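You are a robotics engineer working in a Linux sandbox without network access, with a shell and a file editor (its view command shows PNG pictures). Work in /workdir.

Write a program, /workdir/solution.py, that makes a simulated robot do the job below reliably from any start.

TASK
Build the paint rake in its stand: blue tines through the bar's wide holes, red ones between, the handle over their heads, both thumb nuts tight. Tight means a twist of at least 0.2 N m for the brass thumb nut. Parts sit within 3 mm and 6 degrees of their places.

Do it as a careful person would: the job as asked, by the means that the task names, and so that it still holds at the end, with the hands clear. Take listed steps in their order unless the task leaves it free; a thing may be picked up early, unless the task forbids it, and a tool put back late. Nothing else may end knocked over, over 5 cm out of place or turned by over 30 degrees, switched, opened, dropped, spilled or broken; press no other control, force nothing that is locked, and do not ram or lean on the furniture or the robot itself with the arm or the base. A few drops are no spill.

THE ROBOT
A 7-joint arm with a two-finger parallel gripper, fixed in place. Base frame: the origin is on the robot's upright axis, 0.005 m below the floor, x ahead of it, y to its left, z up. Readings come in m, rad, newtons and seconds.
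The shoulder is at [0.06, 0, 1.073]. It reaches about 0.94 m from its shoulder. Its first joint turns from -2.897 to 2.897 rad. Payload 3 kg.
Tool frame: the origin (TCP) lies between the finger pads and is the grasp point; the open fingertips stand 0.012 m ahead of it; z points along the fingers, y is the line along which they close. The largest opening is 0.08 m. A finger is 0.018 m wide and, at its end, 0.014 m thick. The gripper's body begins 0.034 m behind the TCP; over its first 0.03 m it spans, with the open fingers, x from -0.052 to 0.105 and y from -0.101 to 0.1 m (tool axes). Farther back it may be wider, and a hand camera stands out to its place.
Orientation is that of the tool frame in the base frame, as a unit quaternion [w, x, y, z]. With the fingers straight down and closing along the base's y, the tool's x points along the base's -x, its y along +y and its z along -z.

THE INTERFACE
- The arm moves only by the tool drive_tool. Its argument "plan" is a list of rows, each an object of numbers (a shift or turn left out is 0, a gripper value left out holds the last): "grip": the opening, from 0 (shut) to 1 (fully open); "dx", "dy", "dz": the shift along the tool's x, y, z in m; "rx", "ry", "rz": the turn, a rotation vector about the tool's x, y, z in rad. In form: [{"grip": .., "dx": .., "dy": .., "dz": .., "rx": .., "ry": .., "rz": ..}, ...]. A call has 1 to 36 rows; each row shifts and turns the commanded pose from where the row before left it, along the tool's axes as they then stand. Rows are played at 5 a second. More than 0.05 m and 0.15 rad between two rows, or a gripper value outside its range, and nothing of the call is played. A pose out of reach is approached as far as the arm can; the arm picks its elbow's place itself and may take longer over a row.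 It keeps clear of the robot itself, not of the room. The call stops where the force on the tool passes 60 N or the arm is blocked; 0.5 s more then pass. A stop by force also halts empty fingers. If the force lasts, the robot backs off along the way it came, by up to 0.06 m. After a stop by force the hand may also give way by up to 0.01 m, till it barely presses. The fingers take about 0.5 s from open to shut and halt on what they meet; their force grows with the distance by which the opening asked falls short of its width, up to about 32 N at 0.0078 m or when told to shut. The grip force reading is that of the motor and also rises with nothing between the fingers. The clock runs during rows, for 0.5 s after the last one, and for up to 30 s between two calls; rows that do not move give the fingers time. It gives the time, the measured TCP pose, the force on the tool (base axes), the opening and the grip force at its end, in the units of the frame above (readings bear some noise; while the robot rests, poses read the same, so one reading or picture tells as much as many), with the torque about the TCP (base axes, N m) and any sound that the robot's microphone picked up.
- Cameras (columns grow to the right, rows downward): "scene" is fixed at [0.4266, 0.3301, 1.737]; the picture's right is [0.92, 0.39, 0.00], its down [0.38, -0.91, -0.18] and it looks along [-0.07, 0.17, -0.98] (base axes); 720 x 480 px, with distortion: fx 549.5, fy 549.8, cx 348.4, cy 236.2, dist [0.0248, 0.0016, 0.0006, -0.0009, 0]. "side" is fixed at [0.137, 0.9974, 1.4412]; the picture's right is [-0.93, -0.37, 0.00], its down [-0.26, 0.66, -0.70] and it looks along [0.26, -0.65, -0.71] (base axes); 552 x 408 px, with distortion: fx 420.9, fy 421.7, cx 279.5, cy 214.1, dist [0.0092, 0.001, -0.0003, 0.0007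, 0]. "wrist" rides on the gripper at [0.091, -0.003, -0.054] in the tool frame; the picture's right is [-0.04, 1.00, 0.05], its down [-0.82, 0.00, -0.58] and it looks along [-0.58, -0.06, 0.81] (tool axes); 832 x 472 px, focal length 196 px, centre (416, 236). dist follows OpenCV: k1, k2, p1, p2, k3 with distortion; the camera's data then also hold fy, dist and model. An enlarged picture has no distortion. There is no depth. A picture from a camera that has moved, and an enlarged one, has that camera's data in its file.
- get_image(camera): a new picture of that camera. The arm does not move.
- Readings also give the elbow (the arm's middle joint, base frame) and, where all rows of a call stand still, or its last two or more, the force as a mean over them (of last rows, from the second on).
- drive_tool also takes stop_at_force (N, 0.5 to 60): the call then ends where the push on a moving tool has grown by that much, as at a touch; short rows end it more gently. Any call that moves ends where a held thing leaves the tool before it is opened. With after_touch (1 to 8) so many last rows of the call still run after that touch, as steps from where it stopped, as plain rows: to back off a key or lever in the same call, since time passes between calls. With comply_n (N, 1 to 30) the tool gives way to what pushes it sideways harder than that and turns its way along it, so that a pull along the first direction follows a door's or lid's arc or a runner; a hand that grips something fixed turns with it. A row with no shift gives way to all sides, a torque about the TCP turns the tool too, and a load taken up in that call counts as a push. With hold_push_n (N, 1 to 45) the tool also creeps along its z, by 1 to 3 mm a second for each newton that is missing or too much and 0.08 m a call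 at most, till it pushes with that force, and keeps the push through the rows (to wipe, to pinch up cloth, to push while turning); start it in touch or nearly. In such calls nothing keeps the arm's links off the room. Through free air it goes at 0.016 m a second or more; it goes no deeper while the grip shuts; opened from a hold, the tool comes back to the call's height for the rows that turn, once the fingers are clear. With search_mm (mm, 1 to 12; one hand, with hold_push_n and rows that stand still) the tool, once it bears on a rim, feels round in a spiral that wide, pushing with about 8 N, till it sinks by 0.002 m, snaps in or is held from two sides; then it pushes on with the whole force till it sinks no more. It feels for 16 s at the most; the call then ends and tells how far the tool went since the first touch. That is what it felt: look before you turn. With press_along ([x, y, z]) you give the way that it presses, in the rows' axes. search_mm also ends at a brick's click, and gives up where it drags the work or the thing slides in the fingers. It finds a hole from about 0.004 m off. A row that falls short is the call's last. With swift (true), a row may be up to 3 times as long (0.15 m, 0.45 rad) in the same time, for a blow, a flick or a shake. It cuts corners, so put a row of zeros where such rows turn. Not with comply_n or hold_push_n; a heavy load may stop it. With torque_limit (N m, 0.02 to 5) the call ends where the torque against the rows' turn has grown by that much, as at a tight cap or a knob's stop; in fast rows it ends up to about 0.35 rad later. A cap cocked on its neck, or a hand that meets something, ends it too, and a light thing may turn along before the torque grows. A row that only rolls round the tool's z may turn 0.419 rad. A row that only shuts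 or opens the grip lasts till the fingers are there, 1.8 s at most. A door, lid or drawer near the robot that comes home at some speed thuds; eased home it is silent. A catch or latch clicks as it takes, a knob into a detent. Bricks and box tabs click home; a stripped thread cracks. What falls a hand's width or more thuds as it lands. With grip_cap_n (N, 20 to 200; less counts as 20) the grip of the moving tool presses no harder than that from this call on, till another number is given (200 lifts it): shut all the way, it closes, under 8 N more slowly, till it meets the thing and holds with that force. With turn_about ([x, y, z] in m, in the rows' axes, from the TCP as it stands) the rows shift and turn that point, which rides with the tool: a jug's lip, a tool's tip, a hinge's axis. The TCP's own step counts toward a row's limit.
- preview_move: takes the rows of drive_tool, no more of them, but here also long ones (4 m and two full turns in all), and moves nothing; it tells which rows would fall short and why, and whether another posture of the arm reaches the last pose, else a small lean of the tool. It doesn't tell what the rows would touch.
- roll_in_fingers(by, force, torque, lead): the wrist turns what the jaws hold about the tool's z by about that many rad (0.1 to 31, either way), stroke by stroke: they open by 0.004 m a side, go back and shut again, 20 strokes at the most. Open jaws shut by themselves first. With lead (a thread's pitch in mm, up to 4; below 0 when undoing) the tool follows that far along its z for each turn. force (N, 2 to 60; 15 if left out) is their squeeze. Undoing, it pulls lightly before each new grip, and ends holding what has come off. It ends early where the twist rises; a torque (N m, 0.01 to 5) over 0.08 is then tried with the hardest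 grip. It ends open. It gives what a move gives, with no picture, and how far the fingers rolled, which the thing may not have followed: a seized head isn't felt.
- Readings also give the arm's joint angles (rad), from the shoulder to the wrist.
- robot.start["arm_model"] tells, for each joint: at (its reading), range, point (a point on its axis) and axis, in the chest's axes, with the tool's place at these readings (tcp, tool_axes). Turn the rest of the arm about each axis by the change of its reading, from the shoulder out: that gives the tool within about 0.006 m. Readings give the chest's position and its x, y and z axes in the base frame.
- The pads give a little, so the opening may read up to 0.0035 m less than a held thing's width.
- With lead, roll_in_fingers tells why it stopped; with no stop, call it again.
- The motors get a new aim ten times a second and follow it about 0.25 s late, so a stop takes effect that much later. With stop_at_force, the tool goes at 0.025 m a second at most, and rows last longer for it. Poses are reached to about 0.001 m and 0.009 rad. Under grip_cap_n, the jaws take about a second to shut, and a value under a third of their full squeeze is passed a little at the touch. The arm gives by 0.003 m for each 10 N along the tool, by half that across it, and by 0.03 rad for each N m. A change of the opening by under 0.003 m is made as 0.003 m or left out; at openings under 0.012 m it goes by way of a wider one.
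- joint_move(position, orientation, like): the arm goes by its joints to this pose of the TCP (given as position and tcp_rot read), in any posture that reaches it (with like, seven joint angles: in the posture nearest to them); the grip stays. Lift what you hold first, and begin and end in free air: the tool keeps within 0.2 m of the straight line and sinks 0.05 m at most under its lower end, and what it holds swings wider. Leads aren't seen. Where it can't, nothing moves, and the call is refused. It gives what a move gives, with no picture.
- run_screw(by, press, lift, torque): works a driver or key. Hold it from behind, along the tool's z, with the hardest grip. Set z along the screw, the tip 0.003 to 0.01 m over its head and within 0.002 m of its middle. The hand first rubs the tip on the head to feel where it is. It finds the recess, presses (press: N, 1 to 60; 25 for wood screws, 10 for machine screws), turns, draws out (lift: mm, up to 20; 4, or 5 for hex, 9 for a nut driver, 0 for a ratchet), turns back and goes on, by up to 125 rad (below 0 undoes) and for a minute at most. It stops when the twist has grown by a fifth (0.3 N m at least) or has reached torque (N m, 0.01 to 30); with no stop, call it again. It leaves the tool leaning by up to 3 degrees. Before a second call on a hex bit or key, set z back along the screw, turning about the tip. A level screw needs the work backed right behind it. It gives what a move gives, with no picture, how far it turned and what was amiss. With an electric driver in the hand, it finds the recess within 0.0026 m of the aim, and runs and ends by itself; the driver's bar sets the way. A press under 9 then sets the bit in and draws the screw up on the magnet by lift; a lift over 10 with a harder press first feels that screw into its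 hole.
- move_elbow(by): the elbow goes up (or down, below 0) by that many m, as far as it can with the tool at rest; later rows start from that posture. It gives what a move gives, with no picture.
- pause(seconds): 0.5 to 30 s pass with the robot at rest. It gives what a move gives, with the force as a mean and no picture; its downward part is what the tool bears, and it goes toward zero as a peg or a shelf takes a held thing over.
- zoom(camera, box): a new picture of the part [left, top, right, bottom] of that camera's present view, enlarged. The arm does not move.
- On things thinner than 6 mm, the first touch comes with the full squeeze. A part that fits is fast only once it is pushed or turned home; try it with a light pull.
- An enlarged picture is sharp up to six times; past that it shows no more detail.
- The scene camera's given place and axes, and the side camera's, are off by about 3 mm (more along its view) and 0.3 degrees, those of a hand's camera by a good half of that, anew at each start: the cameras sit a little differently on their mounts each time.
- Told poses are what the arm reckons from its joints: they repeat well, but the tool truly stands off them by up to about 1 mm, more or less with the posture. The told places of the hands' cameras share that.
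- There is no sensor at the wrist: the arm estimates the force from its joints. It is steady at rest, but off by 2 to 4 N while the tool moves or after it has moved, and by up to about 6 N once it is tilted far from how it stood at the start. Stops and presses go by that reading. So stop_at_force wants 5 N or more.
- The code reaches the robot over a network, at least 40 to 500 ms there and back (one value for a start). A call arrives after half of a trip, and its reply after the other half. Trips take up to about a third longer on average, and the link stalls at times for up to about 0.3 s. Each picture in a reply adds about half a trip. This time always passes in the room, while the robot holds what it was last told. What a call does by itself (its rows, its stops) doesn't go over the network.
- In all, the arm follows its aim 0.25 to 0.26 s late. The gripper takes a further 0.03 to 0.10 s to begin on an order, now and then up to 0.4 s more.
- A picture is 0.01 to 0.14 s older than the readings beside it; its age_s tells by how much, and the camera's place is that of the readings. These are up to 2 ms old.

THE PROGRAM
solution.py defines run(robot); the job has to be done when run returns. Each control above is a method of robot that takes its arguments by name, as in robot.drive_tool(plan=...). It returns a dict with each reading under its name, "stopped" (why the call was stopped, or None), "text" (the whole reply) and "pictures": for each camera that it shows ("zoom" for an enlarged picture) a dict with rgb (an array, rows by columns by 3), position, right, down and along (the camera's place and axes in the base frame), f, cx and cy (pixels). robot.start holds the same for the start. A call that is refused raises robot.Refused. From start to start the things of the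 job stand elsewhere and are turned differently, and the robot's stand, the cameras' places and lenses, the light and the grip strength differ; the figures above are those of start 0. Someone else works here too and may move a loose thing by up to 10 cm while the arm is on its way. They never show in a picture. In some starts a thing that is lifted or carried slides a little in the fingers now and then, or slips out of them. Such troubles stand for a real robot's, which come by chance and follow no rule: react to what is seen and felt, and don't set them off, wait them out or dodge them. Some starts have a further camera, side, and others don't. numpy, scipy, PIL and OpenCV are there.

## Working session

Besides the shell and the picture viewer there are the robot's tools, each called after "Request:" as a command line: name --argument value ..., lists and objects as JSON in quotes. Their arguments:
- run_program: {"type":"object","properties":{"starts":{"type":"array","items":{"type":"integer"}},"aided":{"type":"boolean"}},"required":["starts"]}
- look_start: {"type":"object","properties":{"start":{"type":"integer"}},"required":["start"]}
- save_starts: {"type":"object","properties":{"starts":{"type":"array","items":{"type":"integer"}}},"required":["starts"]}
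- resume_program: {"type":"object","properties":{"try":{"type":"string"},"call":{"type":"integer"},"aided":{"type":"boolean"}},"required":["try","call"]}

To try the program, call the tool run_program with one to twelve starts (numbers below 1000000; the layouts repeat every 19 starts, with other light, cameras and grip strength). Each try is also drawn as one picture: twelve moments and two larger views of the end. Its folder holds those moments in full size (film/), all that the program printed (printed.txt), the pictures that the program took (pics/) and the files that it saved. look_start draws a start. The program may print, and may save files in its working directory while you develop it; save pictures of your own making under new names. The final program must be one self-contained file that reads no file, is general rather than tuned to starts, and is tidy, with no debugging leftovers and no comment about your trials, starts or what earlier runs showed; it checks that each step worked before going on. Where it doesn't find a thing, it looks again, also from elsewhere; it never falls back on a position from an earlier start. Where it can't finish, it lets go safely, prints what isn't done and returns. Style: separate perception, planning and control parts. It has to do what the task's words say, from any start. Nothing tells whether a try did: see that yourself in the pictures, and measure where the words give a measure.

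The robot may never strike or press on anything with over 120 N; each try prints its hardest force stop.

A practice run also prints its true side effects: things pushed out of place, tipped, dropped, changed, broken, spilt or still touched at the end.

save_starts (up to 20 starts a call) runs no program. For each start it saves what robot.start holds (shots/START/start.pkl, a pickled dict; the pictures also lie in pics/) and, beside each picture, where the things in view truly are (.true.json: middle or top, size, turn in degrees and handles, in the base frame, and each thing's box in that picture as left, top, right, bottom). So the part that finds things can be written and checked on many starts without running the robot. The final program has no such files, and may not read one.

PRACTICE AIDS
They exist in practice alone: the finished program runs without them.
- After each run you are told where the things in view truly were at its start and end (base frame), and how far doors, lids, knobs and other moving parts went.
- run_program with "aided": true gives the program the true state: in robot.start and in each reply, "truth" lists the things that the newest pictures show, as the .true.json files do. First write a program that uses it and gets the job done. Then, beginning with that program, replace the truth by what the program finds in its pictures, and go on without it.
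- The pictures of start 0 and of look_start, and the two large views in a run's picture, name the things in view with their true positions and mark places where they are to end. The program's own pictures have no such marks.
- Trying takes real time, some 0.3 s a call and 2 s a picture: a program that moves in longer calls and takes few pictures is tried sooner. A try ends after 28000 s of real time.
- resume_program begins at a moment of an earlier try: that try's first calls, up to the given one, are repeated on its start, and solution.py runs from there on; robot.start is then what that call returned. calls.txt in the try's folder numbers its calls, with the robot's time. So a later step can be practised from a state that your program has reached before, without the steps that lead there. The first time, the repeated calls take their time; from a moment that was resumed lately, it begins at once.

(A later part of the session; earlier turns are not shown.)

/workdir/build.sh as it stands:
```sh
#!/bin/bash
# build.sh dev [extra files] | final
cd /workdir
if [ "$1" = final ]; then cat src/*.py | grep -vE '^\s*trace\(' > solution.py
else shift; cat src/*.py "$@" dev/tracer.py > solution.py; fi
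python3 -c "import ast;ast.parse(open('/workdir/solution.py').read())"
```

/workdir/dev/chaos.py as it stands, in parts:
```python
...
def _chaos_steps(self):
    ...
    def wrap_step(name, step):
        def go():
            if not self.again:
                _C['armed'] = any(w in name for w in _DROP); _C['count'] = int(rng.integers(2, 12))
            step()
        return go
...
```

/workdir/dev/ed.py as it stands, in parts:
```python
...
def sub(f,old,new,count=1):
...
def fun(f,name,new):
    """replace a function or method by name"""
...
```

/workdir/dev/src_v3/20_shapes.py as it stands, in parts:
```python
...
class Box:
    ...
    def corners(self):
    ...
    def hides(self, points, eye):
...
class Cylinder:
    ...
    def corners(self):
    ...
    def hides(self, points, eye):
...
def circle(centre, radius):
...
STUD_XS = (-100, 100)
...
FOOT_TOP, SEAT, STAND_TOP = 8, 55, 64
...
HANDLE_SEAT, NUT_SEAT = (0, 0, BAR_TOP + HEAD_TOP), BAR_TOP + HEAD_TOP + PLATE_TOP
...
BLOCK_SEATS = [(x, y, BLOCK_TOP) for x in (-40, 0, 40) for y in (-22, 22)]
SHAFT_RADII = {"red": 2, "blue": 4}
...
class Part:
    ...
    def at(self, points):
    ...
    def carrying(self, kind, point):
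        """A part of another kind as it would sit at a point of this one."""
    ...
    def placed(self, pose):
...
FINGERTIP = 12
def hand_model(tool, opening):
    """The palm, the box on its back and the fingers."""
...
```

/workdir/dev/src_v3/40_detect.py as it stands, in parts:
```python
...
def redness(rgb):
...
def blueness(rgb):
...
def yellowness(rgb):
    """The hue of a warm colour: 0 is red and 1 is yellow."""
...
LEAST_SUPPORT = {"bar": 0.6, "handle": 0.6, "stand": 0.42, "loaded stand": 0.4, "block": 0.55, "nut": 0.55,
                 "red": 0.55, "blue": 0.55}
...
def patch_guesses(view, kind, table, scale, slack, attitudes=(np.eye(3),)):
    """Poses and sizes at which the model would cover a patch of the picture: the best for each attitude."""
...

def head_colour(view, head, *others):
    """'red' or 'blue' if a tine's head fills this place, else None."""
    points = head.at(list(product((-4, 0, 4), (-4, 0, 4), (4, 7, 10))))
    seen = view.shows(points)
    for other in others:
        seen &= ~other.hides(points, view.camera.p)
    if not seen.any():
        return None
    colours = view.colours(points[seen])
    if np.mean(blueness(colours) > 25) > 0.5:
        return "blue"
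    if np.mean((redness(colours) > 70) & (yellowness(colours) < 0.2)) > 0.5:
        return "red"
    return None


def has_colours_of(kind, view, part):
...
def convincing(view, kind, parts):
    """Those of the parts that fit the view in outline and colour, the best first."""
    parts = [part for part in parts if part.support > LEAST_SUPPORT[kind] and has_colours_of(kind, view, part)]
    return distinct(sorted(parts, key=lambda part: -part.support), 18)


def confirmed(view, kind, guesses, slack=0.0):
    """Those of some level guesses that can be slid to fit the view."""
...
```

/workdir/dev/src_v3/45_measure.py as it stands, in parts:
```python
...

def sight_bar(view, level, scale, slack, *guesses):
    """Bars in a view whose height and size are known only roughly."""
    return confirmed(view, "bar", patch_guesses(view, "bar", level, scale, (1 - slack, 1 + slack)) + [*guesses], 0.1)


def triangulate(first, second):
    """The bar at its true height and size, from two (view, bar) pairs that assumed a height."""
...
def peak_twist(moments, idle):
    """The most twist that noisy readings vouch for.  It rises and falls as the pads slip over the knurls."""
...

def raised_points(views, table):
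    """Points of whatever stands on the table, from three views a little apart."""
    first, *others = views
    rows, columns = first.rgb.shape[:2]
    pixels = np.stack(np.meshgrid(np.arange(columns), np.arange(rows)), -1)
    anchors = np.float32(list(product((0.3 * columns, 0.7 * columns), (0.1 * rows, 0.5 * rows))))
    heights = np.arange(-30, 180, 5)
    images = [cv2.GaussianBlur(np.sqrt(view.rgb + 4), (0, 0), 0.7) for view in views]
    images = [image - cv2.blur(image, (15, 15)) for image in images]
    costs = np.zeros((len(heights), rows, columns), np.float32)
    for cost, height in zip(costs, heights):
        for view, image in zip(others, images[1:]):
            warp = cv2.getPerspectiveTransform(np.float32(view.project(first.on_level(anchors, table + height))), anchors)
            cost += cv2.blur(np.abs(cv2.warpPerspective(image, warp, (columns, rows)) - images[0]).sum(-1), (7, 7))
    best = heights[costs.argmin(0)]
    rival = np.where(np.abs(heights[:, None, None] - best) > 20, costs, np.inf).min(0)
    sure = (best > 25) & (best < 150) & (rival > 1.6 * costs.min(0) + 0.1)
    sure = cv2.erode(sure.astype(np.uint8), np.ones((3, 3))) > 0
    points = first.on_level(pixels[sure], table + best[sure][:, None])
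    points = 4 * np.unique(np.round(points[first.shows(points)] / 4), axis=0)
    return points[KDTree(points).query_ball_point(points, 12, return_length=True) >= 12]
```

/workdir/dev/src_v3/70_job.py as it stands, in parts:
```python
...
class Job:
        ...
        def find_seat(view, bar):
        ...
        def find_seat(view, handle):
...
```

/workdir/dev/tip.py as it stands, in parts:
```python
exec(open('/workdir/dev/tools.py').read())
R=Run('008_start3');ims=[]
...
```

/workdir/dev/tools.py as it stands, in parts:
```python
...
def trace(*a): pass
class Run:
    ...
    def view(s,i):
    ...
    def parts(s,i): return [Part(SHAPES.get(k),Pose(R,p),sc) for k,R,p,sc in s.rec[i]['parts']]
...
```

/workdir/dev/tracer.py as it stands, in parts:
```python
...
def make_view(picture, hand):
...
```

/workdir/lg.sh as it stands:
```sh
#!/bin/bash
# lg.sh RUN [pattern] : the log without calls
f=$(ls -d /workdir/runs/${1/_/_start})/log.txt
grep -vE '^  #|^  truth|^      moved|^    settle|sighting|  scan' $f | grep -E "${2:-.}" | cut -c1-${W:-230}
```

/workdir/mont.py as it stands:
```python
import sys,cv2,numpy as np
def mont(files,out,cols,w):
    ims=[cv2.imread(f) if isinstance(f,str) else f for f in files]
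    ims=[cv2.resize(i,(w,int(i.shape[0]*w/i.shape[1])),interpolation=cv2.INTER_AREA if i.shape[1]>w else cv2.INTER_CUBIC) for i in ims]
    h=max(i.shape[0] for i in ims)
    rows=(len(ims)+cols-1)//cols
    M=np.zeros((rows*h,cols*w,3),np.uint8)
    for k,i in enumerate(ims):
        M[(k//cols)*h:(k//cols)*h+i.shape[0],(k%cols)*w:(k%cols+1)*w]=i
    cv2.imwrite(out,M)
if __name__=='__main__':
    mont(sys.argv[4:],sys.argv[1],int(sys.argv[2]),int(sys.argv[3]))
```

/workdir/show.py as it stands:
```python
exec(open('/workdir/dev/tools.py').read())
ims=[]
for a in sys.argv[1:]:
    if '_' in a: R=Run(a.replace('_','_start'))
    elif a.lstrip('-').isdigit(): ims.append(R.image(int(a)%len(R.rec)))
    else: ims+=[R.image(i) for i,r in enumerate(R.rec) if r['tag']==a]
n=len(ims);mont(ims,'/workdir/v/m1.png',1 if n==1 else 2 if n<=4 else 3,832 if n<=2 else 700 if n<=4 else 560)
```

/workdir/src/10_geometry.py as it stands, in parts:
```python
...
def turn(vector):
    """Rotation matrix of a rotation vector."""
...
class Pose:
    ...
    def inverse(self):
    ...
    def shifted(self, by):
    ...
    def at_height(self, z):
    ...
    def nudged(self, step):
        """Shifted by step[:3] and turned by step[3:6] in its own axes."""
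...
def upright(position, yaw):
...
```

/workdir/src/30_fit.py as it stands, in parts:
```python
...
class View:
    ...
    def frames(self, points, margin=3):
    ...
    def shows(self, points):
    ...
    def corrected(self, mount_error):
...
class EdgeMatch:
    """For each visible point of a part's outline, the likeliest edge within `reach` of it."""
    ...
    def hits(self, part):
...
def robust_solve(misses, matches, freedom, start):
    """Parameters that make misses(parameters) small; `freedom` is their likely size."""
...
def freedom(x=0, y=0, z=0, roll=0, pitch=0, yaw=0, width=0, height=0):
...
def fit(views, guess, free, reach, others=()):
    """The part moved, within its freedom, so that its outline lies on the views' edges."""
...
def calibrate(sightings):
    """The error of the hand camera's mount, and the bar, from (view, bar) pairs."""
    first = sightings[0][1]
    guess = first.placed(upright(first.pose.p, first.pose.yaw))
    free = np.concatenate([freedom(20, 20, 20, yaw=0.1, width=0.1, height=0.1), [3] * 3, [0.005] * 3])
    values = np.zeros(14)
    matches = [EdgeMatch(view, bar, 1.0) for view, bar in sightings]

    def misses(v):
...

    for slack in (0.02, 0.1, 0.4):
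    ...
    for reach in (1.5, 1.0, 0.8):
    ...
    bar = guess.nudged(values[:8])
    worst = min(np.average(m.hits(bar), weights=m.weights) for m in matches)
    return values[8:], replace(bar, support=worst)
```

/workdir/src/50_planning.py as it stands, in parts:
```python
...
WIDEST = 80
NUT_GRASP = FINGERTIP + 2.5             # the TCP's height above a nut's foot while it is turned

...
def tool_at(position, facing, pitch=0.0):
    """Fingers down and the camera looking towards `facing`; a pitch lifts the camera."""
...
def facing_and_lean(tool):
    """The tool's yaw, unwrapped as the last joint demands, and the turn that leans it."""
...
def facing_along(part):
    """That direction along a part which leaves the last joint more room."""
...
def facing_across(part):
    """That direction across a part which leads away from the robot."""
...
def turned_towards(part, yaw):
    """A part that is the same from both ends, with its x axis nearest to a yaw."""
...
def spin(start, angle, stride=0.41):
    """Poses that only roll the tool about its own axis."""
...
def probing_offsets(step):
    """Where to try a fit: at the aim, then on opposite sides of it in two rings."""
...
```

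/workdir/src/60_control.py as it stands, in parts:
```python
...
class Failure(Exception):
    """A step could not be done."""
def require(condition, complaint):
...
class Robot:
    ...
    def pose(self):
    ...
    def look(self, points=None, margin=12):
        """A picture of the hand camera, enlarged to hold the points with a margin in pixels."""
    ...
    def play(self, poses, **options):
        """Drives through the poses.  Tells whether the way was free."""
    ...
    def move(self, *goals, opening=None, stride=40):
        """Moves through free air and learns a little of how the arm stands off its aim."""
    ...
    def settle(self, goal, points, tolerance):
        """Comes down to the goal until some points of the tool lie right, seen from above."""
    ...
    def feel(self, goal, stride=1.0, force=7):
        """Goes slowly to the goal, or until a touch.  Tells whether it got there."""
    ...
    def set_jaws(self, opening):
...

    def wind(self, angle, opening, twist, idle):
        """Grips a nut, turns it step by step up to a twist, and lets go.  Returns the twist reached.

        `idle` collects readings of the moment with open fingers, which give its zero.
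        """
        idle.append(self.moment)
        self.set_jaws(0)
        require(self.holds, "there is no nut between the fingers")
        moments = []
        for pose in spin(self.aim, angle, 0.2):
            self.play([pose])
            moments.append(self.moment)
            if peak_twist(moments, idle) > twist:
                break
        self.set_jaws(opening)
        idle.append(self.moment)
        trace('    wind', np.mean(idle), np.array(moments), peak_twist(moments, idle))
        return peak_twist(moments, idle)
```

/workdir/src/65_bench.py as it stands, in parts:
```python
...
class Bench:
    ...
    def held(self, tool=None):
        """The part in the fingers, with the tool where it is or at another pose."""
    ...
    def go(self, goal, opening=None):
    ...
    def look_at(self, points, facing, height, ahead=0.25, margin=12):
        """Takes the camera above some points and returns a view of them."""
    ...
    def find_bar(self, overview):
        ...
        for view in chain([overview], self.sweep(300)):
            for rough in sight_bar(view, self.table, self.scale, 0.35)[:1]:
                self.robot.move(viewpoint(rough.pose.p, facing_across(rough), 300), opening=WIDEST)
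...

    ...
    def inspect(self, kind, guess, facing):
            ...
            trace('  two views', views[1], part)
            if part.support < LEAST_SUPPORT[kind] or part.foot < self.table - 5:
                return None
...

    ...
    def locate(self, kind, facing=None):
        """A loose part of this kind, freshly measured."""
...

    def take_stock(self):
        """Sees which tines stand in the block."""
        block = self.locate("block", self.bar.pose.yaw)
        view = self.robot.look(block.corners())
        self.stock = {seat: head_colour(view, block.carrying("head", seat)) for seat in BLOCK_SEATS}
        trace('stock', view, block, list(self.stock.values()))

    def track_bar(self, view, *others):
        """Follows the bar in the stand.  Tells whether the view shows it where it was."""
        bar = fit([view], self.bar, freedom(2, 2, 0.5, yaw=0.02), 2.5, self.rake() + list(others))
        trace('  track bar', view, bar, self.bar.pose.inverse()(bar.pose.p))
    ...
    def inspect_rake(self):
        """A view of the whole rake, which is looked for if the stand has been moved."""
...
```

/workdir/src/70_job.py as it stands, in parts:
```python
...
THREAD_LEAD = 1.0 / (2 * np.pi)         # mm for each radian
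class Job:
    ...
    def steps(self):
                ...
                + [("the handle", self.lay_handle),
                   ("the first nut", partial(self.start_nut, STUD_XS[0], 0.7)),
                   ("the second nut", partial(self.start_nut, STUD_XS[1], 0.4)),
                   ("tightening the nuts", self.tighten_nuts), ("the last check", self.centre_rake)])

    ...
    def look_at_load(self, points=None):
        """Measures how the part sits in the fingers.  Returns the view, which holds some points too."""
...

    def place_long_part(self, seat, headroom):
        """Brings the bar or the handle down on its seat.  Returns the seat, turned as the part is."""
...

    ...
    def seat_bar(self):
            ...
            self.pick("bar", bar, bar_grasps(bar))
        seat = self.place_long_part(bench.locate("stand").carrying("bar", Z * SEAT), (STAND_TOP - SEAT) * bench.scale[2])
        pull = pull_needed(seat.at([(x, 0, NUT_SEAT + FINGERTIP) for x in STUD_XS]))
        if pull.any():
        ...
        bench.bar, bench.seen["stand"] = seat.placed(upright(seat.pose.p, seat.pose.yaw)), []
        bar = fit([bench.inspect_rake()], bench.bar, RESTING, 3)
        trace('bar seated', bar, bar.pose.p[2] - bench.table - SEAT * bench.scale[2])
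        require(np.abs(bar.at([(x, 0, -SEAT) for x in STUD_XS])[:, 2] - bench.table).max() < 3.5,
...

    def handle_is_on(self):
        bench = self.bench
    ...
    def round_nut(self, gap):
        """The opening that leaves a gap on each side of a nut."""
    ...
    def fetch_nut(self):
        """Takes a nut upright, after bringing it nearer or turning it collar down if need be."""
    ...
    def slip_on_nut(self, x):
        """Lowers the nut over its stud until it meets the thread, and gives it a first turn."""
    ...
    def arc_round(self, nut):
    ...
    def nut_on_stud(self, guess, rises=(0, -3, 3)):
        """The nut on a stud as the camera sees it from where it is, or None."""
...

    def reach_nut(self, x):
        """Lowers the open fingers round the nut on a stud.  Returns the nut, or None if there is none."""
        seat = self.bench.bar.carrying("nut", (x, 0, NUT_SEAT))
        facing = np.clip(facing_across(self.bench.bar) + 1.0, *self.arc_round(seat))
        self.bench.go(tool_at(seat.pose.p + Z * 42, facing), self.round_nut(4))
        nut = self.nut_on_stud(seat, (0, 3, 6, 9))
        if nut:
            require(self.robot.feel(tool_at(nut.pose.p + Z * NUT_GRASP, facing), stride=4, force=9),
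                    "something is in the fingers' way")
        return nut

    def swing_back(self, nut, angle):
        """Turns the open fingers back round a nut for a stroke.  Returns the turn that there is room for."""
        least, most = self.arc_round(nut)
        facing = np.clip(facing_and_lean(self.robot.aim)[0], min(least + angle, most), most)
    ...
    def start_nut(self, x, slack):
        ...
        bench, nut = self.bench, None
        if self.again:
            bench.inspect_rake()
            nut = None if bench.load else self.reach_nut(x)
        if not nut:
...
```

```bash
cd /workdir && awk '/rec 63\]/,/STEP the second nut/' runs/020_start17/log.txt | grep -vE 'moved|stroke' | sed -E "s/ q \[.*\]//; s/\('(fine|broad)[^)]*\), [^)]*\)//g; s/brass thumb //; s/grey rake //; s/rake //g" | grep -E "torque|truth|nut on" | cut -c1-220; python3 show.py 020_13 44 47 020_17 64 65 66 72
```

```text
  nut on stud [pic 50 rec 63] <nut [655.48 451.65 892.18] yaw 0.00 tilt 0.0 sup 0.92> gap 5.41 [-0.12 -0.04 12.13]
  truth ('nut', (0.656, 0.452, 0.9), -130.0, 0) 
  #197 drive 13 {'torque_limit': 0.4} t 317.40 [656. 452. 906.] F [1.5, -0.5, -1.0] Mz 0.11 open 25.50 50.00
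  truth ('nut', (0.656, 0.452, 0.899), -33.0, 0)   ('handle', (0.573, 0.514, 0.899), -36.0, 0)
  truth ('nut', (0.653, 0.45, 0.9), -32.0, 4)       ('bar', (0.57, 0.513, 0.878), -36.0, 4) ('handle', (0.569, 0.511, 0.9), -36.0, 4)
  truth ('nut', (0.656, 0.452, 0.899), -11.0, 0)     ('handle', (0.572, 0.513, 0.899), -36.0, 0)
  truth ('nut', (0.656, 0.451, 0.899), -11.0, 0)   
  #202 drive 13 {'torque_limit': 0.4} t 327.50 [655.9 451.6 904.7] F [1.0, 1.1, -0.7] Mz 0.17 open 25.50 49.50
  truth ('nut', (0.656, 0.451, 0.898), 85.0, 0)    ('handle', (0.573, 0.514, 0.899), -37.0, 0)
  truth ('nut', (0.656, 0.452, 0.898), 85.0, 0) ('bar', (0.572, 0.514, 0.877), -37.0, 0)
  #207 drive 13 {'torque_limit': 0.4} t 337.00 [655.5 452.1 904.7] F [0.8, -1.3, -0.7] Mz 0.34 open 25.50 49.60
  truth ('nut', (0.655, 0.452, 0.897), -179.0, 0)
  truth  ('handle', (0.572, 0.514, 0.899), -37.0, 0)
  truth ('nut', (0.655, 0.452, 0.897), -178.0, 0) ('handle', (0.572, 0.514, 0.9), -37.0, 0)
  #212 drive 12 {'torque_limit': 0.4} t 346.00 [655.4 452.  904. ] F [1.2, -1.2, 1.3] Mz 0.16 open 25.90 50.10
  truth ('nut', (0.656, 0.451, 0.897), -72.0, 0)  
  nut on stud [pic 51 rec 64] <nut [655.59 451.3  889.32] yaw 0.00 tilt 0.0 sup 0.96> gap 2.55 [-0.05 -0.3  14.53]
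  truth ('nut', (0.655, 0.451, 0.897), -72.0, 0) 
  #218 drive 13 {'torque_limit': 0.4} t 355.60 [655.7 451.4 903.2] F [0.5, 0.6, -0.6] Mz 0.00 open 25.50 50.20
  truth ('nut', (0.656, 0.451, 0.896), 24.0, 0)  ('handle', (0.573, 0.513, 0.9), -37.0, 0)
  truth ('nut', (0.656, 0.451, 0.896), 25.0, 0) 
  #223 drive 13 {'torque_limit': 0.4} t 363.90 [654.9 451.9 903. ] F [0.3, 1.4, -1.0] Mz -0.01 open 25.50 49.90 STOP stopped in row 6: the torque grew by the amount asked
  truth ('nut', (0.655, 0.452, 0.896), -51.0, 0)  
  truth ('nut', (0.656, 0.451, 0.896), -51.0, 0)
  truth 
  #228 drive 13 {'torque_limit': 0.4} t 371.70 [655.7 452.1 901.8] F [-1.0, 1.2, -0.7] Mz 0.08 open 25.90 50.30
  truth ('nut', (0.656, 0.451, 0.895), 45.0, 0)  
  truth ('nut', (0.656, 0.451, 0.895), 43.0, 0)       ('bar', (0.572, 0.512, 0.877), -36.0, 0) ('handle', (0.572, 0.511, 0.9), -36.0, 1)
  #233 drive 4 {'torque_limit': 0.4} t 377.70 [656.1 450.5 901.9] F [0.9, -0.7, 0.6] Mz 0.15 open 25.90 49.50
  truth ('nut', (0.656, 0.451, 0.895), -21.0, 1)      ('handle', (0.572, 0.512, 0.9), -37.0, 1)
  truth ('nut', (0.653, 0.449, 0.896), -21.0, 5)       ('bar', (0.57, 0.512, 0.878), -36.0, 5) ('handle', (0.569, 0.51, 0.901), -36.0, 5)
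  nut on stud [pic 52 rec 65] <nut [652.51 450.57 888.92] yaw 0.00 tilt 0.0 sup 0.76> gap 2.15 [ 2.05 -3.36 13.15]
  truth ('nut', (0.656, 0.452, 0.895), 23.0, 0)
  truth 
  #239 drive 13 {'torque_limit': 0.4} t 387.50 [655.4 448.3 903.7] F [4.0, -3.5, -0.2] Mz 0.22 open 25.50 50.40
  truth ('nut', (0.653, 0.451, 0.895), 119.0, 0)       ('stand', (0.571, 0.512, 0.829), -37.0, 0) ('bar', (0.57, 0.513, 0.877), -37.0, 0) ('handle', (0.571, 0.513, 0.9), -37.0, 0)
  truth ('nut', (0.653, 0.451, 0.894), 119.0, 0)      
  truth ('nut', (0.654, 0.451, 0.894), 119.0, 0) 
  #244 drive 12 {'torque_limit': 0.4} t 397.20 [653.4 449.6 902.2] F [3.5, -0.2, -1.0] Mz 0.13 open 25.90 49.80
  truth ('nut', (0.653, 0.45, 0.893), -139.0, 0)   ('handle', (0.572, 0.512, 0.904), -37.0, 3)
  nut on stud [pic 53 rec 66] <nut [652.94 450.65 886.36] yaw 0.00 tilt 0.0 sup 0.97> gap -0.41 [-0.23  0.33 16.1 ]
```

View /workdir/v/m1.png

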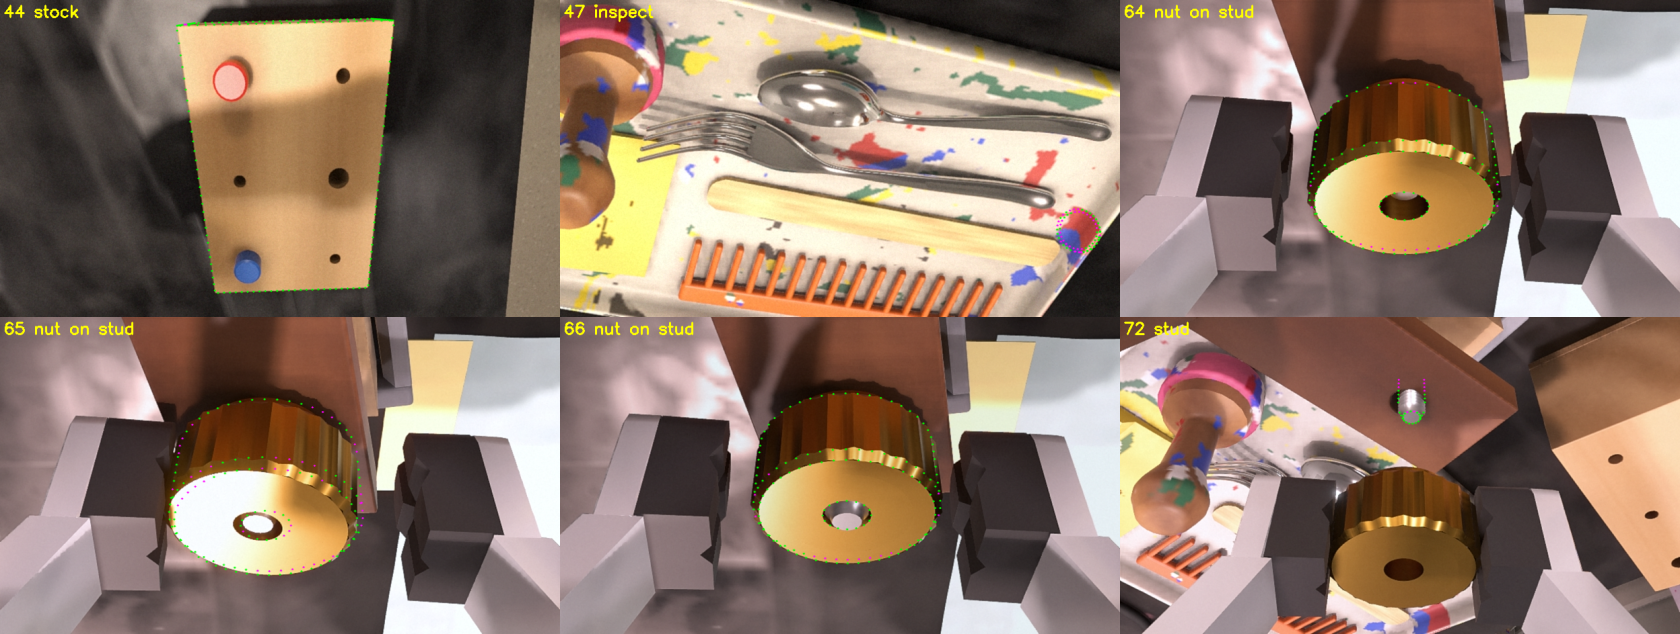

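```bash
cd /workdir && grep -E 'sighting|calibrated|^bar ' runs/020_start19/log.txt | cut -c1-150 | head -10; awk '/STEP tightening/,/TROUBLE/' runs/020_start19/log.txt | grep -vE 'moved|stroke' | sed -E "s/ q \[.*\]//; s/\('(fine|broad|rake h|rake b)[^)]*\), [^)]*\)//g; s/brass thumb //g; s/grey rake //; s/rake //g" | grep -E "wind|stand|nut on|tighten|TROUB" | cut -c1-170 | head -40; grep -h 'two views' runs/018*/log.txt runs/020_start14/log.txt | grep -E '> -?[0-9]' | awk '{print $7,$(NF-1),$NF}' | tr '\n' ';'
```

```text
bar [pic 2 rec 0] <bar [610.37 333.85 728.7 ] yaw 145.30 tilt 0.0 sup 0.00>
  sighting [pic 3 rec 1] <bar [609.74 334.84 728.67] yaw 145.28 tilt 0.2 sup 0.93>
  sighting [pic 4 rec 2] <bar [611.16 332.89 728.83] yaw 145.26 tilt 0.2 sup 0.99>
  sighting [pic 5 rec 3] <bar [611.15 333.46 728.82] yaw 145.31 tilt 0.1 sup 0.99>
  sighting [pic 6 rec 4] <bar [610.31 334.91 728.81] yaw 145.21 tilt 0.2 sup 0.98>
  sighting [pic 7 rec 5] <bar [610.13 335.25 728.87] yaw 145.31 tilt 0.1 sup 0.99>
  sighting [pic 8 rec 6] <bar [611.08 333.54 728.97] yaw 145.24 tilt 0.3 sup 0.91>
  sighting [pic 9 rec 7] <bar [611.72 335.01 728.96] yaw 145.25 tilt 0.1 sup 0.99>
calibrated [ 0.27 -0.69 -0.29] [-2.62 -2.27  5.64] <bar [610.54 334.65 726.55] yaw 144.94 tilt 0.0 sup 0.47> [89.91 89.91 92.07]
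bar [pic 12 rec 8] <bar [610.56 334.41 725.42] yaw 145.26 tilt 0.0 sup 0.00>
STEP tightening the nuts at call 359 real 523 cpu 16
  nut on stud [pic 70 rec 81] <nut [540.31 546.49 808.21] yaw 151.72 tilt 0.0 sup 0.97> gap 0.59 [ 1.25  0.5  41.57]
    wind -0.01 [-0.03  0.03  0.02 -0.13 -0.07 -0.08  0.02  0.01 -0.14  0.07 -0.24 -0.05  0.04 -0.08 -0.15] 0.03
  nut on stud [pic 71 rec 82] <nut [540.19 546.81 808.19] yaw 151.72 tilt 0.0 sup 0.97> gap 0.57 [-0.16  0.3  15.2 ]
    wind -0.02 [-0.04 -0.01 -0.02  0.04 -0.02 -0.1   0.03 -0.03 -0.03 -0.01  0.07 -0.1  -0.1 ] 0.04
  nut on stud [pic 72 rec 83] <nut [540.36 546.47 807.41] yaw 151.72 tilt 0.0 sup 0.97> gap -0.20 [-0.08  0.06 14.96]
    wind -0.00 [ 0.03 -0.07  0.05 -0.03 -0.05 -0.07 -0.07 -0.06 -0.04  0.04 -0.1   0.05  0.    0.08  0.09] 0.04
  nut on stud [pic 73 rec 84] <nut [540.21 546.8  807.26] yaw 151.72 tilt 0.0 sup 0.97> gap -0.36 [ 0.26  0.06 15.21]
  truth ('nut', (0.382, 0.635, 0.815), 37.0, 0) ('nut', (0.539, 0.547, 0.814), 111.0, 0)      ('stand', (0.46, 0.591, 0.756), -29.0, 0) 
  truth ('nut', (0.387, 0.644, 0.815), 34.0, 0) ('nut', (0.539, 0.547, 0.814), 102.0, 0)       ('stand', (0.462, 0.595, 0.756), -32.0, 0)  
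    wind -0.00 [0.   0.08 0.   0.16 0.08 0.07 0.05 0.31 0.28 0.23 0.33 0.46 0.4 ] 0.37
  nut on stud [pic 74 rec 85] <nut [539.28 546.27 806.81] yaw 151.72 tilt 0.0 sup 0.96> gap -0.81 [ 0.7   0.15 15.5 ]
tightened -100 [0.   0.03 0.04 0.04 0.37] <nut [539.28 546.27 806.81] yaw 151.72 tilt 0.0 sup 0.96>
  nut on stud [pic 75 rec 86] <nut [380.6  631.93 808.16] yaw 151.72 tilt 0.0 sup 0.43> gap 0.55 [ 0.24  1.98 41.56]
TROUBLE tightening the nuts a nut is not on its stud
<blue 0.89> 0.33;<blue 0.92> 0.52;<red 0.87> 0.55;<red 0.71> 3.71;<red 0.54> 44.43;<red 0.72> 2.55;<red 0.77> 3.82;<red 0.79> 3.98;<red 0.73> 3.58;<red 0.89> -0.41;<red 0.89> -0.09;<red 0.90> 0.12;<red 0.90> 0.14;<red 0.90> 0.70;<red 0.94> -0.08;<nut 0.98> -0.44;
```

```bash
cd /workdir && grep -E 'calibrated' runs/020_start19/log.txt | cut -c1-150; cat > /tmp/t.py <<'E'
exec(open('dev/tools.py').read())
R=Run('020_start19')
S=[(R.view(i),R.parts(i)[0]) for i in range(1,8)]
for v,b in S: print(b.scale)
def cal(sightings,slacks,reaches):
    first = sightings[0][1]
    guess = first.placed(upright(first.pose.p, first.pose.yaw))
    free = np.concatenate([freedom(20, 20, 20, yaw=0.1, width=0.1, height=0.1), [3] * 3, [0.005] * 3])
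    values = np.zeros(14)
    matches = [EdgeMatch(view, bar, 1.0) for view, bar in sightings]
    def misses(v):
        return np.concatenate([m.misses(guess.nudged(v[:8]), view.corrected(v[8:])) for m, (view, _) in zip(matches, sightings)])
    for slack in slacks:
        values = robust_solve(lambda v: slack * misses(v), matches, free, values)
        print(slack,values[:3],values[8:11],values[11:]*1000,[round(float(np.median(np.abs(m.misses(guess.nudged(values[:8]), view.corrected(values[8:]))*m.pixel))),2) for m,(view,_) in zip(matches,sightings)])
    for reach in reaches:
        matches = [EdgeMatch(view.corrected(values[8:]), guess.nudged(values[:8]), reach) for view, _ in sightings]
        values = robust_solve(misses, matches, free, values)
        bar=guess.nudged(values[:8]);print(reach,values[:3],values[8:11],values[11:]*1000,np.array([np.average(m.hits(bar), weights=m.weights) for m in matches]))
cal(S,(0.02,0.1,0.4),(1.5,1,0.8))
R=Run('020_start13')
import json
b=R.parts(1)[0];print(b.scale)
for n in (4,6,7):
    f=R.files[n];p=json.load(open(f[:-3]+'json'));p['rgb']=cv2.imread(f)[...,::-1]
    v=make_view(p,hand_model(Pose(p=np.array([0,0,3000.])),80))
    G=patch_guesses(v,'bar',b.pose.p[2],b.scale,(0.85,1.15))+[b]
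    for g in G:
        q=fit([v],g,freedom(15,15,yaw=.15,width=.1),6);q2=fit([v],g,freedom(15,15,15,0.01,0.01,yaw=.15,width=.1,height=.1),6);print(n,q.pose.p,q.support,has_colours_of('bar',v,q),q2.support,has_colours_of('bar',v,q2))
E
python3 /tmp/t.py; grep -E '^  #(4|6|8|10|12|14|16|18) ' runs/020_start19/log.txt | cut -c1-200; grep -h calibrated runs/019*/log.txt runs/020*/log.txt | grep -o 'sup [0-9.]*' | tr '\n' ' '
```

```text
calibrated [ 0.27 -0.69 -0.29] [-2.62 -2.27  5.64] <bar [610.54 334.65 726.55] yaw 144.94 tilt 0.0 sup 0.47> [89.91 89.91 92.07]
calibrated [ 0.34 -0.69  0.34] [-2.05 -3.19  5.05] <bar [610.59 334.63 726.07] yaw 144.91 tilt 0.0 sup 0.91> [89.82 89.82 91.74]
[0.89 0.89 0.91]
[0.89 0.89 0.91]
[0.89 0.89 0.91]
[0.89 0.89 0.91]
[0.89 0.89 0.91]
[0.89 0.89 0.91]
[0.89 0.89 0.91]
0.02 [-0.87 -0.35 -1.95] [ 0.12 -0.11 -0.12] [ 0.03 -0.76  2.  ] [0.1, 0.41, 0.23, 0.36, 0.35, 0.29, 0.1]
0.1 [-0.79 -0.35 -2.05] [ 0.28 -0.34 -0.24] [-0.93 -2.24  5.19] [0.12, 0.11, 0.22, 0.37, 0.06, 0.21, 0.09]
0.4 [-0.78 -0.32 -2.07] [ 0.28 -0.55 -0.31] [-1.97 -2.35  5.59] [0.14, 0.07, 0.18, 0.42, 0.06, 0.18, 0.1]
1.5 [-0.78 -0.31 -2.09] [ 0.27 -0.55 -0.29] [-1.95 -2.32  5.61] [0.93 0.99 0.98 0.56 0.99 0.9  0.98]
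1 [-0.77 -0.3  -2.11] [ 0.27 -0.63 -0.28] [-2.33 -2.28  5.63] [0.93 0.99 0.99 0.51 0.99 0.9  0.98]
0.8 [-0.77 -0.3  -2.12] [ 0.27 -0.69 -0.29] [-2.62 -2.27  5.64] [0.93 0.99 0.99 0.47 0.99 0.91 0.98]
[0.94 0.94 0.88]
4 [274.82 560.18 681.28] 0.41487336018983606 True 0.5892081000079906 True
4 [270.55 562.47 681.28] 0.29070606444498776 False 0.315548230362732 False
4 [255.78 498.39 681.28] 0.4149238725015722 False 0.4777949494581956 False
4 [276.68 567.05 681.28] 0.20121160212410502 False 0.20027194230491857 False
4 [281.21 558.16 681.28] 0.3511702432304215 False 0.3516080679763644 False
4 [271.31 515.03 681.28] 0.17522463819169953 False 0.1658792553374367 False
4 [281.46 574.86 681.28] 0.2831798116844821 False 0.25748052346742406 False
4 [277.19 558.74 681.28] 0.42929392561609553 False 0.43053568721538954 False
6 [281.47 557.39 681.28] 0.3711398759441918 False 0.3631078658322399 False
6 [277.15 559.01 681.28] 0.3577362279191401 False 0.5162254845926547 True
6 [286.04 554.83 681.28] 0.26605547811559405 False 0.2647817982316582 False
6 [266.02 564.4  681.28] 0.2793943415825416 False 0.29132368182984847 False
6 [247.79 512.88 681.28] 0.2076698779354434 False 0.22468605969471955 False
6 [257.99 569.44 681.28] 0.2780635677525217 False 0.3836857318971892 False
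6 [279.41 556.94 681.28] 0.9794628751974723 True 0.9780523662601037 True
7 [231.8  526.17 681.28] 0.23193465436903193 False 0.24596415350932885 False
7 [278.19 558.23 681.28] 0.31575977423314583 False 0.5081787645005242 True
7 [226.17 514.88 681.28] 0.24634334805664743 False 0.22666311826868324 False
7 [281.76 556.53 681.28] 0.3116231053030617 False 0.31343092995945154 False
7 [368.49 589.2  681.28] 0.18749722882262687 False 0.18946478381546325 False
7 [289.84 551.73 681.28] 0.2878075504447256 False 0.2839024798518204 False
7 [238.76 527.42 681.28] 0.2164582488557097 False 0.22946277224264766 False
7 [297.3  547.64 681.28] 0.26218356775591173 False 0.26871468934668113 False
7 [280.78 556.01 681.27] 0.9695787831513261 True 0.968895800933126 True
  #4 drive 12  t 4.80 [ 610.5  326.4 1003.2] F [0.0, 1.3, 1.6] Mz -0.13 open 80.00 0.10 q [-0.39  1.78  0.17  1.03 -0.53]
  #6 drive 10  t 8.00 [588.7 338.8 890.5] F [0.5, 1.9, -0.1] Mz 0.05 open 80.00 0.00 q [-0.52  1.91  0.36  0.8   0.58]
  #8 drive 10  t 11.10 [722.4 303.1 891.1] F [-0.2, 0.5, -2.1] Mz -0.10 open 80.00 0.00 q [-0.29  1.41  0.24  0.99 -0.66]
  #10 drive 4  t 12.90 [678.  334.8 891. ] F [0.2, -0.9, 0.0] Mz -0.15 open 80.00 0.10 q [-0.14  1.33  0.42  1.24 -0.73]
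  #12 drive 6  t 15.20 [587.5 397.1 891. ] F [0.1, 1.6, 1.8] Mz -0.04 open 80.00 0.10 q [-0.49  1.86 -0.13  0.67 -0.12]
  #14 drive 4  t 17.10 [542.  428.5 891.2] F [0.8, 0.3, -0.1] Mz -0.13 open 80.00 0.10 q [-0.26  1.84  0.18  0.81 -0.36]
  #16 drive 10  t 20.10 [623.2 316.1 891. ] F [-1.5, 1.2, -0.1] Mz -0.11 open 80.00 0.10 q [-0.1   1.83  0.07  0.8  -1.69]
  #18 drive 10  t 23.10 [631.7 338.7 891.4] F [-0.8, -0.4, -0.4] Mz 0.02 open 80.00 0.10 q [ 0.12  1.75 -0.09  0.83 -2.78]
sup 0.85 sup 0.86 sup 0.91 sup 0.88 sup 0.87 sup 0.88 sup 0.88 sup 0.80 sup 0.92 sup 0.47 sup 0.91 sup 0.87 sup 0.88 
```

```bash
cd /workdir && for s in 18 22; do W=150 ./lg.sh 020_$s 'wind|tightened'; grep 'open 2[2-7]' runs/020_start$s/log.txt | tail -1 | cut -c1-150; done; cat runs/019*/log.txt runs/020*/log.txt | grep -oE 'q \[[^]]*\] .*' | sed -E 's/q \[[^]]*\] //; s/[0-9.]+/N/g' | cut -c1-110 | sort | uniq -c | sort -rn | head -12
```

```text
    wind -0.03 [-0.1   0.03 -0.11 -0.09 -0.01 -0.16 -0.12 -0.1  -0.07 -0.09 -0.14 -0.09 -0.03  0.01 -0.05] 0.01
    wind -0.05 [-0.15 -0.23 -0.16 -0.13 -0.1  -0.02 -0.14 -0.11 -0.04 -0.08 -0.06 -0.16] -0.02
    wind -0.05 [ 0.01 -0.09 -0.03 -0.01 -0.04 -0.09 -0.09 -0.15 -0.05 -0.07  0.    0.05] 0.04
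    wind -0.05 [ 0.16  0.17 -0.03  0.25  0.34  0.17 -0.15  0.27  0.07 -0.07  0.27  0.03  0.05] 0.32
    wind -0.06 [-0.07  0.1   0.17 -0.13  0.27  0.01 -0.16  0.28  0.12 -0.07] 0.28
tightened -100 [ 0.    0.01 -0.02  0.04  0.32  0.28] <nut [437.36 418.93 857.31] yaw 144.38 tilt 0.0 sup 0.94>
    wind -0.07 [ 0.2   0.26  0.34 -0.17  0.08  0.25  0.01  0.22  0.1  -0.13] 0.32
    wind -0.08 [ 0.08  0.06  0.08  0.07  0.09  0.18  0.    0.31  0.06 -0.18] 0.27
tightened 100 [0.   0.32 0.27] <nut [296.26 521.36 858.05] yaw 144.38 tilt 0.0 sup 0.94>
    wind 0.04 [ 0.2   0.    0.28  0.17  0.01  0.3   0.02  0.13  0.17  0.08  0.11  0.2  -0.1   0.19  0.16] 0.19
    wind -0.01 [ 0.2   0.02  0.09  0.2   0.03  0.13  0.24 -0.03  0.21  0.07  0.04  0.21  0.05  0.12  0.1 ] 0.20
    wind -0.04 [ 0.27  0.14 -0.07  0.26  0.11 -0.1   0.26  0.06  0.13  0.2 ] 0.27
tightened -100 [0.   0.19 0.2  0.27] <nut [436.67 420.2  857.22] yaw 144.38 tilt 0.0 sup 0.95>
    wind -0.05 [ 0.2   0.03  0.26  0.2  -0.04  0.26  0.13  0.13  0.07 -0.07] 0.26
    wind -0.08 [ 0.24 -0.11  0.29  0.12  0.12  0.21  0.03  0.16  0.22 -0.05] 0.30
tightened 100 [0.   0.26 0.3 ] <nut [295.3  521.79 857.9 ] yaw 144.38 tilt 0.0 sup 0.95>
  #554 drive 1  t 722.00 [295.4 521.9 873.2] F [-0.2, -0.6, 0.0] Mz 0.12 open 22.00 42.60 q [ 0.27  2.14 -0.17  0.64 -1.41]
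    wind 0.01 [-0.06 -0.04 -0.05 -0.08 -0.13  0.02  0.01 -0.04 -0.03 -0.07 -0.06  0.06  0.03  0.   -0.06] -0.00
    wind -0.00 [-0.06 -0.01 -0.08  0.    0.02  0.04 -0.18  0.05 -0.09 -0.11 -0.16 -0.05 -0.01 -0.11 -0.08] 0.01
    wind 0.00 [ 0.04 -0.06 -0.14 -0.03  0.01  0.07  0.12 -0.08  0.12  0.21  0.32  0.14 -0.14  0.39  0.04] 0.29
    wind -0.02 [ 0.19  0.07  0.15  0.07  0.    0.34  0.18 -0.03  0.34  0.13] 0.30
tightened -100 [ 0.   -0.    0.01  0.29  0.3 ] <nut [556.65 470.93 886.42] yaw 148.74 tilt 0.0 sup 0.95>
    wind -0.03 [0.31 0.13 0.27 0.39 0.34] 0.35
tightened 100 [0.   0.35] <nut [369.41 584.44 887.37] yaw 148.74 tilt 0.0 sup 0.95>
    wind -0.03 [0.32 0.01 0.25 0.2  0.07 0.4  0.21 0.04 0.24 0.18 0.18 0.25 0.09 0.39 0.16] 0.37
tightened -100 [0.   0.37] <nut [556.6  469.91 886.57] yaw 148.74 tilt 0.0 sup 0.95>
    wind -0.02 [ 0.09  0.2   0.09  0.06  0.4   0.14 -0.01  0.4 ] 0.36
tightened 100 [0.   0.36] <nut [370.55 584.03 887.25] yaw 148.74 tilt 0.0 sup 0.93>
  #415 drive 1  t 752.50 [370.2 583.5 902.6] F [-1.5, 0.4, 0.6] Mz 0.40 open 27.40 32.80 q [-0.58  1.76  0.42  0.89 -0.11]
    133 STOP stopped in row N: TOUCH
      6 out of reach, approached as far as the arm can: row N (row N: the arm is stretched; short by N m and N rad)
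      1 STOP stopped in row N: the torque grew by the amount asked
      1 STOP stopped in row N: the held thing left the tool heard: thud
```

```bash
cd /workdir && cat > /tmp/e.py <<'E'
exec(open('/workdir/dev/ed.py').read())
sub('30','''    worst = min(np.average(m.hits(bar), weights=m.weights) for m in matches)
    return values[8:], replace(bar, support=worst)''','''    supports = sorted(np.average(m.hits(bar), weights=m.weights) for m in matches)
    return values[8:], replace(bar, support=supports[1])''')
fun('40','head_colour','''
def head_colour(view, head, *others):
    """'red' or 'blue' if a tine's head fills this place, else None.  Its top may be pale with glare."""
    points = head.at(np.vstack([circle(Z * z, radius)[0] for z in (2, 6, 10) for radius in (2, 5)]))
    seen = view.shows(points)
    for other in others:
        seen &= ~other.hides(points, view.camera.p)
    if not seen.any():
        return None
    colours = view.colours(points[seen])
    shares = {"blue": np.mean(blueness(colours) > 25),
              "red": np.mean((redness(colours) > 70) & (yellowness(colours) < 0.2))}
    colour, glare = max(shares, key=shares.get), np.mean(colours.min(1) > 150)
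    return colour if shares[colour] > max(0.5 - glare, 0.15) else None
''')
sub('40','''    parts = [part for part in parts if part.support > LEAST_SUPPORT[kind] and has_colours_of(kind, view, part)]
''','''    parts = [part for part in parts if part.support > LEAST_SUPPORT[kind] and has_colours_of(kind, view, part)
             and (kind not in SHAFT_RADII or view.frames(part.corners()).all())]
''')
fun('45','sight_bar','''
def sight_bar(view, level, scale, slack, *guesses):
    """Bars in a view whose height and size are known only roughly."""
    guesses = [*guesses, *(fit([view], guess, freedom(15, 15, yaw=0.05, width=0.05), 12) for guess in guesses)]
    return confirmed(view, "bar", patch_guesses(view, "bar", level, scale, (1 - slack, 1 + slack)) + guesses, 0.1)
''')
sub('50','NUT_GRASP = FINGERTIP + 2.5 ','NUT_GRASP = FINGERTIP + 3.2 ')
fun('60','run_on','''
    def let_go_of_nut(self, opening):
        """Opens and rolls back a little, which frees a pad that has caught in the knurls."""
        self.grip, eased = opening, self.aim.at_height(max(self.aim.p[2], self.pose.p[2]))
        self.play([eased] * 4 + spin(eased, -0.4))

    def run_on(self, angle, opening, stride=0.41):
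        """Grips a nut, turns it clockwise while it turns freely, and lets go.  Returns the turn."""
        self.set_jaws(0)
        facing, pressed = facing_and_lean(self.pose)[0], self.aim.shifted(-Z * 0.8)
        self.play([pressed] + spin(pressed, angle, stride), torque_limit=0.4)
        require(self.holds, "there is no nut between the fingers")
        turned = facing - facing_and_lean(self.pose)[0]
        self.let_go_of_nut(opening)
        trace('    stroke', turned)
        return turned
''')
fun('60','wind','''
    def wind(self, angle, opening, twist, idle):
        """Grips a nut, turns it step by step up to a twist, and lets go.  Returns the twist reached.

        Pressing down keeps the stand from turning along.  `idle` collects readings of the
        moment with open fingers, which give its zero.
        """
        idle.append(self.moment)
        self.set_jaws(0)
        require(self.holds, "there is no nut between the fingers")
        self.play([self.aim.shifted(-Z * 2.5)])
        moments, step = [], 0.12
        while not moments or angle > 0 and peak_twist(moments, idle) < twist and not sustained(moments, idle):
            self.play(spin(self.aim, step))
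            moments.append(self.moment)
            angle, step = angle - step, 0.12 if self.moment - np.mean(idle) > 0.15 else 0.2
        self.let_go_of_nut(opening)
        idle.append(self.moment)
        trace('    wind', np.mean(idle), np.array(moments), peak_twist(moments, idle))
        return peak_twist(moments, idle)
''')
sub('45','''def raised_points''','''def sustained(moments, idle):
    """Whether a firm twist has lasted so long that more than the nut may be turning."""
    return len(moments) >= 4 and min(moments[-4:]) - np.mean(idle) > 0.22


def raised_points''')
sub('65','''            if part.support < LEAST_SUPPORT[kind] or''','''            if part.support < 0.65 or''')
fun('65','take_stock','''
    def take_stock(self):
        """Sees, from two sides, which tines stand in the block."""
        block = self.locate("block", self.bar.pose.yaw)
        views = [self.look(block.corners()), self.look_at(block.corners(), self.bar.pose.yaw, 165, 0.6)]
        for seat in BLOCK_SEATS:
            steep, slanting = (head_colour(view, block.carrying("head", seat)) for view in views)
            self.stock[seat] = slanting or steep
        trace('stock', views[1], block, list(self.stock.values()))
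''')
sub('70','''partial(self.start_nut, STUD_XS[0], 0.7)''','''partial(self.start_nut, STUD_XS[0], 1.8)''')
sub('70','''partial(self.start_nut, STUD_XS[1], 0.4)''','''partial(self.start_nut, STUD_XS[1], 0.7)''')
fun('70','place_long_part','''
    def place_long_part(self, find_seat, headroom):
        """Brings the bar or the handle down on its seat.  Returns the seat."""
        robot, bench = self.robot, self.bench
        offsets = probing_offsets(1.3)
        for offset in offsets[:3] + offsets[:1] + offsets[3:9]:
            if not offset.any():
                seat = find_seat()
                seat = turned_towards(seat, facing_along(seat))
            bench.go((seat.pose @ bench.grip.inverse()).shifted(Z * (headroom + 20)))
            self.look_at_load()
            goal = seat.pose @ Pose(p=offset) @ bench.grip.inverse()
            robot.settle(goal.shifted(Z * (headroom + 3)), bench.grip([(-110, 0, 0), (110, 0, 0)]), 0.45)
            touched = not robot.feel(goal.shifted(-Z * 5), stride=1.5)
            trace('  down', robot.pose.p - goal.p, touched)
            self.look_at_load()
            if np.abs((bench.held().corners() - seat.corners())[:, 2]).max() < 3.5:
                return seat
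            require(touched, "the stand is no longer where it was")
            robot.move(robot.aim.at_height(goal.p[2] + headroom + 20), stride=10)
        raise Failure("the part does not go down on its seat")
''')
sub('70','''        seat = self.place_long_part(bench.locate("stand").carrying("bar", Z * SEAT), (STAND_TOP - SEAT) * bench.scale[2])
''','''        seat = self.place_long_part(lambda: bench.locate("stand").carrying("bar", Z * SEAT),
                                    (STAND_TOP - SEAT) * bench.scale[2])
''')
sub('70','''        bench.inspect_rake()
        self.place_long_part(bench.bar.carrying("handle", HANDLE_SEAT), (STUD''','''        self.place_long_part(self.find_handle_seat, (STUD''')
sub('70','''    def handle_is_on(self):''','''    def find_handle_seat(self):
        self.bench.inspect_rake()
        return self.bench.bar.carrying("handle", HANDLE_SEAT)

    def handle_is_on(self):''')
fun('70','reach_nut','''
    def reach_nut(self, x):
        """Lowers the open fingers round the nut on a stud.  Returns the nut, or None if there is none."""
        bench = self.bench
        bench.inspect_rake()
        seat = bench.bar.carrying("nut", (x, 0, NUT_SEAT))
        facing = np.clip(facing_across(bench.bar) + 1.0, *self.arc_round(seat))
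        bench.go(tool_at(seat.pose.p + Z * 42, facing), self.round_nut(4))
        nut = self.nut_on_stud(seat, (0, 3, 6, 9))
        if nut:
            require(self.robot.feel(tool_at(nut.pose.p + Z * NUT_GRASP, facing), stride=4, force=9),
                    "something is in the fingers' way")
        return nut
''')
fun('70','start_nut','''
    def run_down(self, x, nut, slack):
        """Runs the nut between the open fingers down to `slack` above the handle."""
        for _ in range(5):
            require(nut, "the nut is not on its stud")
            goal = self.bench.bar.at((x, 0, NUT_SEAT))[2] + slack
            if nut.pose.p[2] < goal + 0.3:
                return
            goal = max(goal, nut.pose.p[2] - 2.9)
            for _ in range(12):
                if nut.pose.p[2] > goal + 0.1:
                    angle = self.swing_back(nut, (nut.pose.p[2] - goal) / THREAD_LEAD)
                    turned = self.robot.run_on(angle, self.round_nut(4))
                    nut = nut.placed(nut.pose.shifted(-Z * THREAD_LEAD * turned))
            nut = self.nut_on_stud(nut)
        raise Failure("the nut does not run down its thread")

    def start_nut(self, x, slack):
        """Screws a nut on loosely: one tight nut alone would lever the handle up."""
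        bench, nut = self.bench, None
        if bench.load:
            bench.inspect_rake()
        elif self.again:
            nut = self.reach_nut(x)
        if not (nut or bench.load):
            self.fetch_nut()
        self.run_down(x, nut or self.slip_on_nut(x), slack)
        bench.fitted.append(("nut", (x, 0, NUT_SEAT)))
''')
sub('70','''        if self.again:
            self.bench.inspect_rake()
        twists =''','''        if not self.again:
            self.run_down(STUD_XS[0], self.reach_nut(STUD_XS[0]), 0.7)
        twists =''')
E
python3 /tmp/e.py && ./build.sh dev && python3 dev/undef.py; cat > /tmp/t.py <<'E'
exec(open('dev/tools.py').read())
import collections
for d in sorted(glob.glob('runs/019*')+glob.glob('runs/020*')):
    R=Run(d[5:]);out=[];c=collections.Counter()
    for i,r in enumerate(R.rec):
        if r['tag']=='stock' and len(out)<2:
            v=R.view(i);b=R.parts(i)[0];out.append(''.join((head_colour(v,b.carrying('head',s)) or '-')[0] for s in BLOCK_SEATS))
        if r['tag'] in('last look','head') and r['parts'][0][0]=='head':
            v=R.view(i);p=R.parts(i)[0];c[(r['tag'][0],np.mean(r['dots'][0][:,2])>0.55,head_colour(v,p))]+=1
    print(d[5:],out,{''.join(str(a)[0] for a in k):v for k,v in c.items()})
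R=Run('020_start13');b=R.parts(1)[0]
for n in (4,6,7):
    f=R.files[n];p=json.load(open(f[:-3]+'json'));p['rgb']=cv2.imread(f)[...,::-1]
    v=make_view(p,hand_model(Pose(p=np.array([0,0,3000.])),80))
    print(n,[q.support for q in sight_bar(v,b.pose.p[2],b.scale,.15,b if n==4 else R.parts(2)[0])])
E
python3 /tmp/t.py
```

```text
019_start10 ['rrrbbr'] {'lTb': 2, 'hTb': 2, 'lTr': 4, 'hTr': 4}
019_start11 ['rrrbbr'] {'lTb': 2, 'hTb': 2, 'lTr': 4, 'hTr': 4}
019_start12 ['rrrbbr'] {'lTb': 2, 'hTb': 2, 'lTr': 4, 'hTr': 4}
019_start7 ['rrrbbr'] {'lTb': 2, 'hTb': 2, 'lTr': 4, 'hTr': 4}
020_start13 ['-rrbbr', '----b-'] {'lTb': 1, 'hTb': 1, 'lTr': 3, 'hTr': 3, 'hFN': 50}
020_start14 ['rrrbbr'] {'lTb': 2, 'hTb': 2, 'lTr': 4, 'hTr': 4}
020_start16 ['rrrbbr'] {'lTb': 2, 'hTb': 2, 'lTr': 4, 'hTr': 4}
020_start17 ['rrrbbr'] {'lTb': 2, 'hTb': 2, 'lTr': 4, 'hTr': 4}
020_start18 ['rrrbbr'] {'lTb': 2, 'hTb': 1, 'lTr': 4, 'hTr': 4, 'hTN': 1}
020_start19 ['rrrbbr'] {'lTb': 2, 'hTb': 2, 'lTr': 4, 'hTr': 4}
020_start20 ['rrrbbr'] {'lTb': 2, 'hTb': 2, 'lTr': 4, 'hTr': 4}
020_start22 ['rrrbbr'] {'lTb': 2, 'hTb': 2, 'lTr': 4, 'hTr': 4}
4 [np.float64(0.9632678009828893)]
6 [np.float64(0.981042654028436)]
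7 [np.float64(0.9675442367932047)]
```

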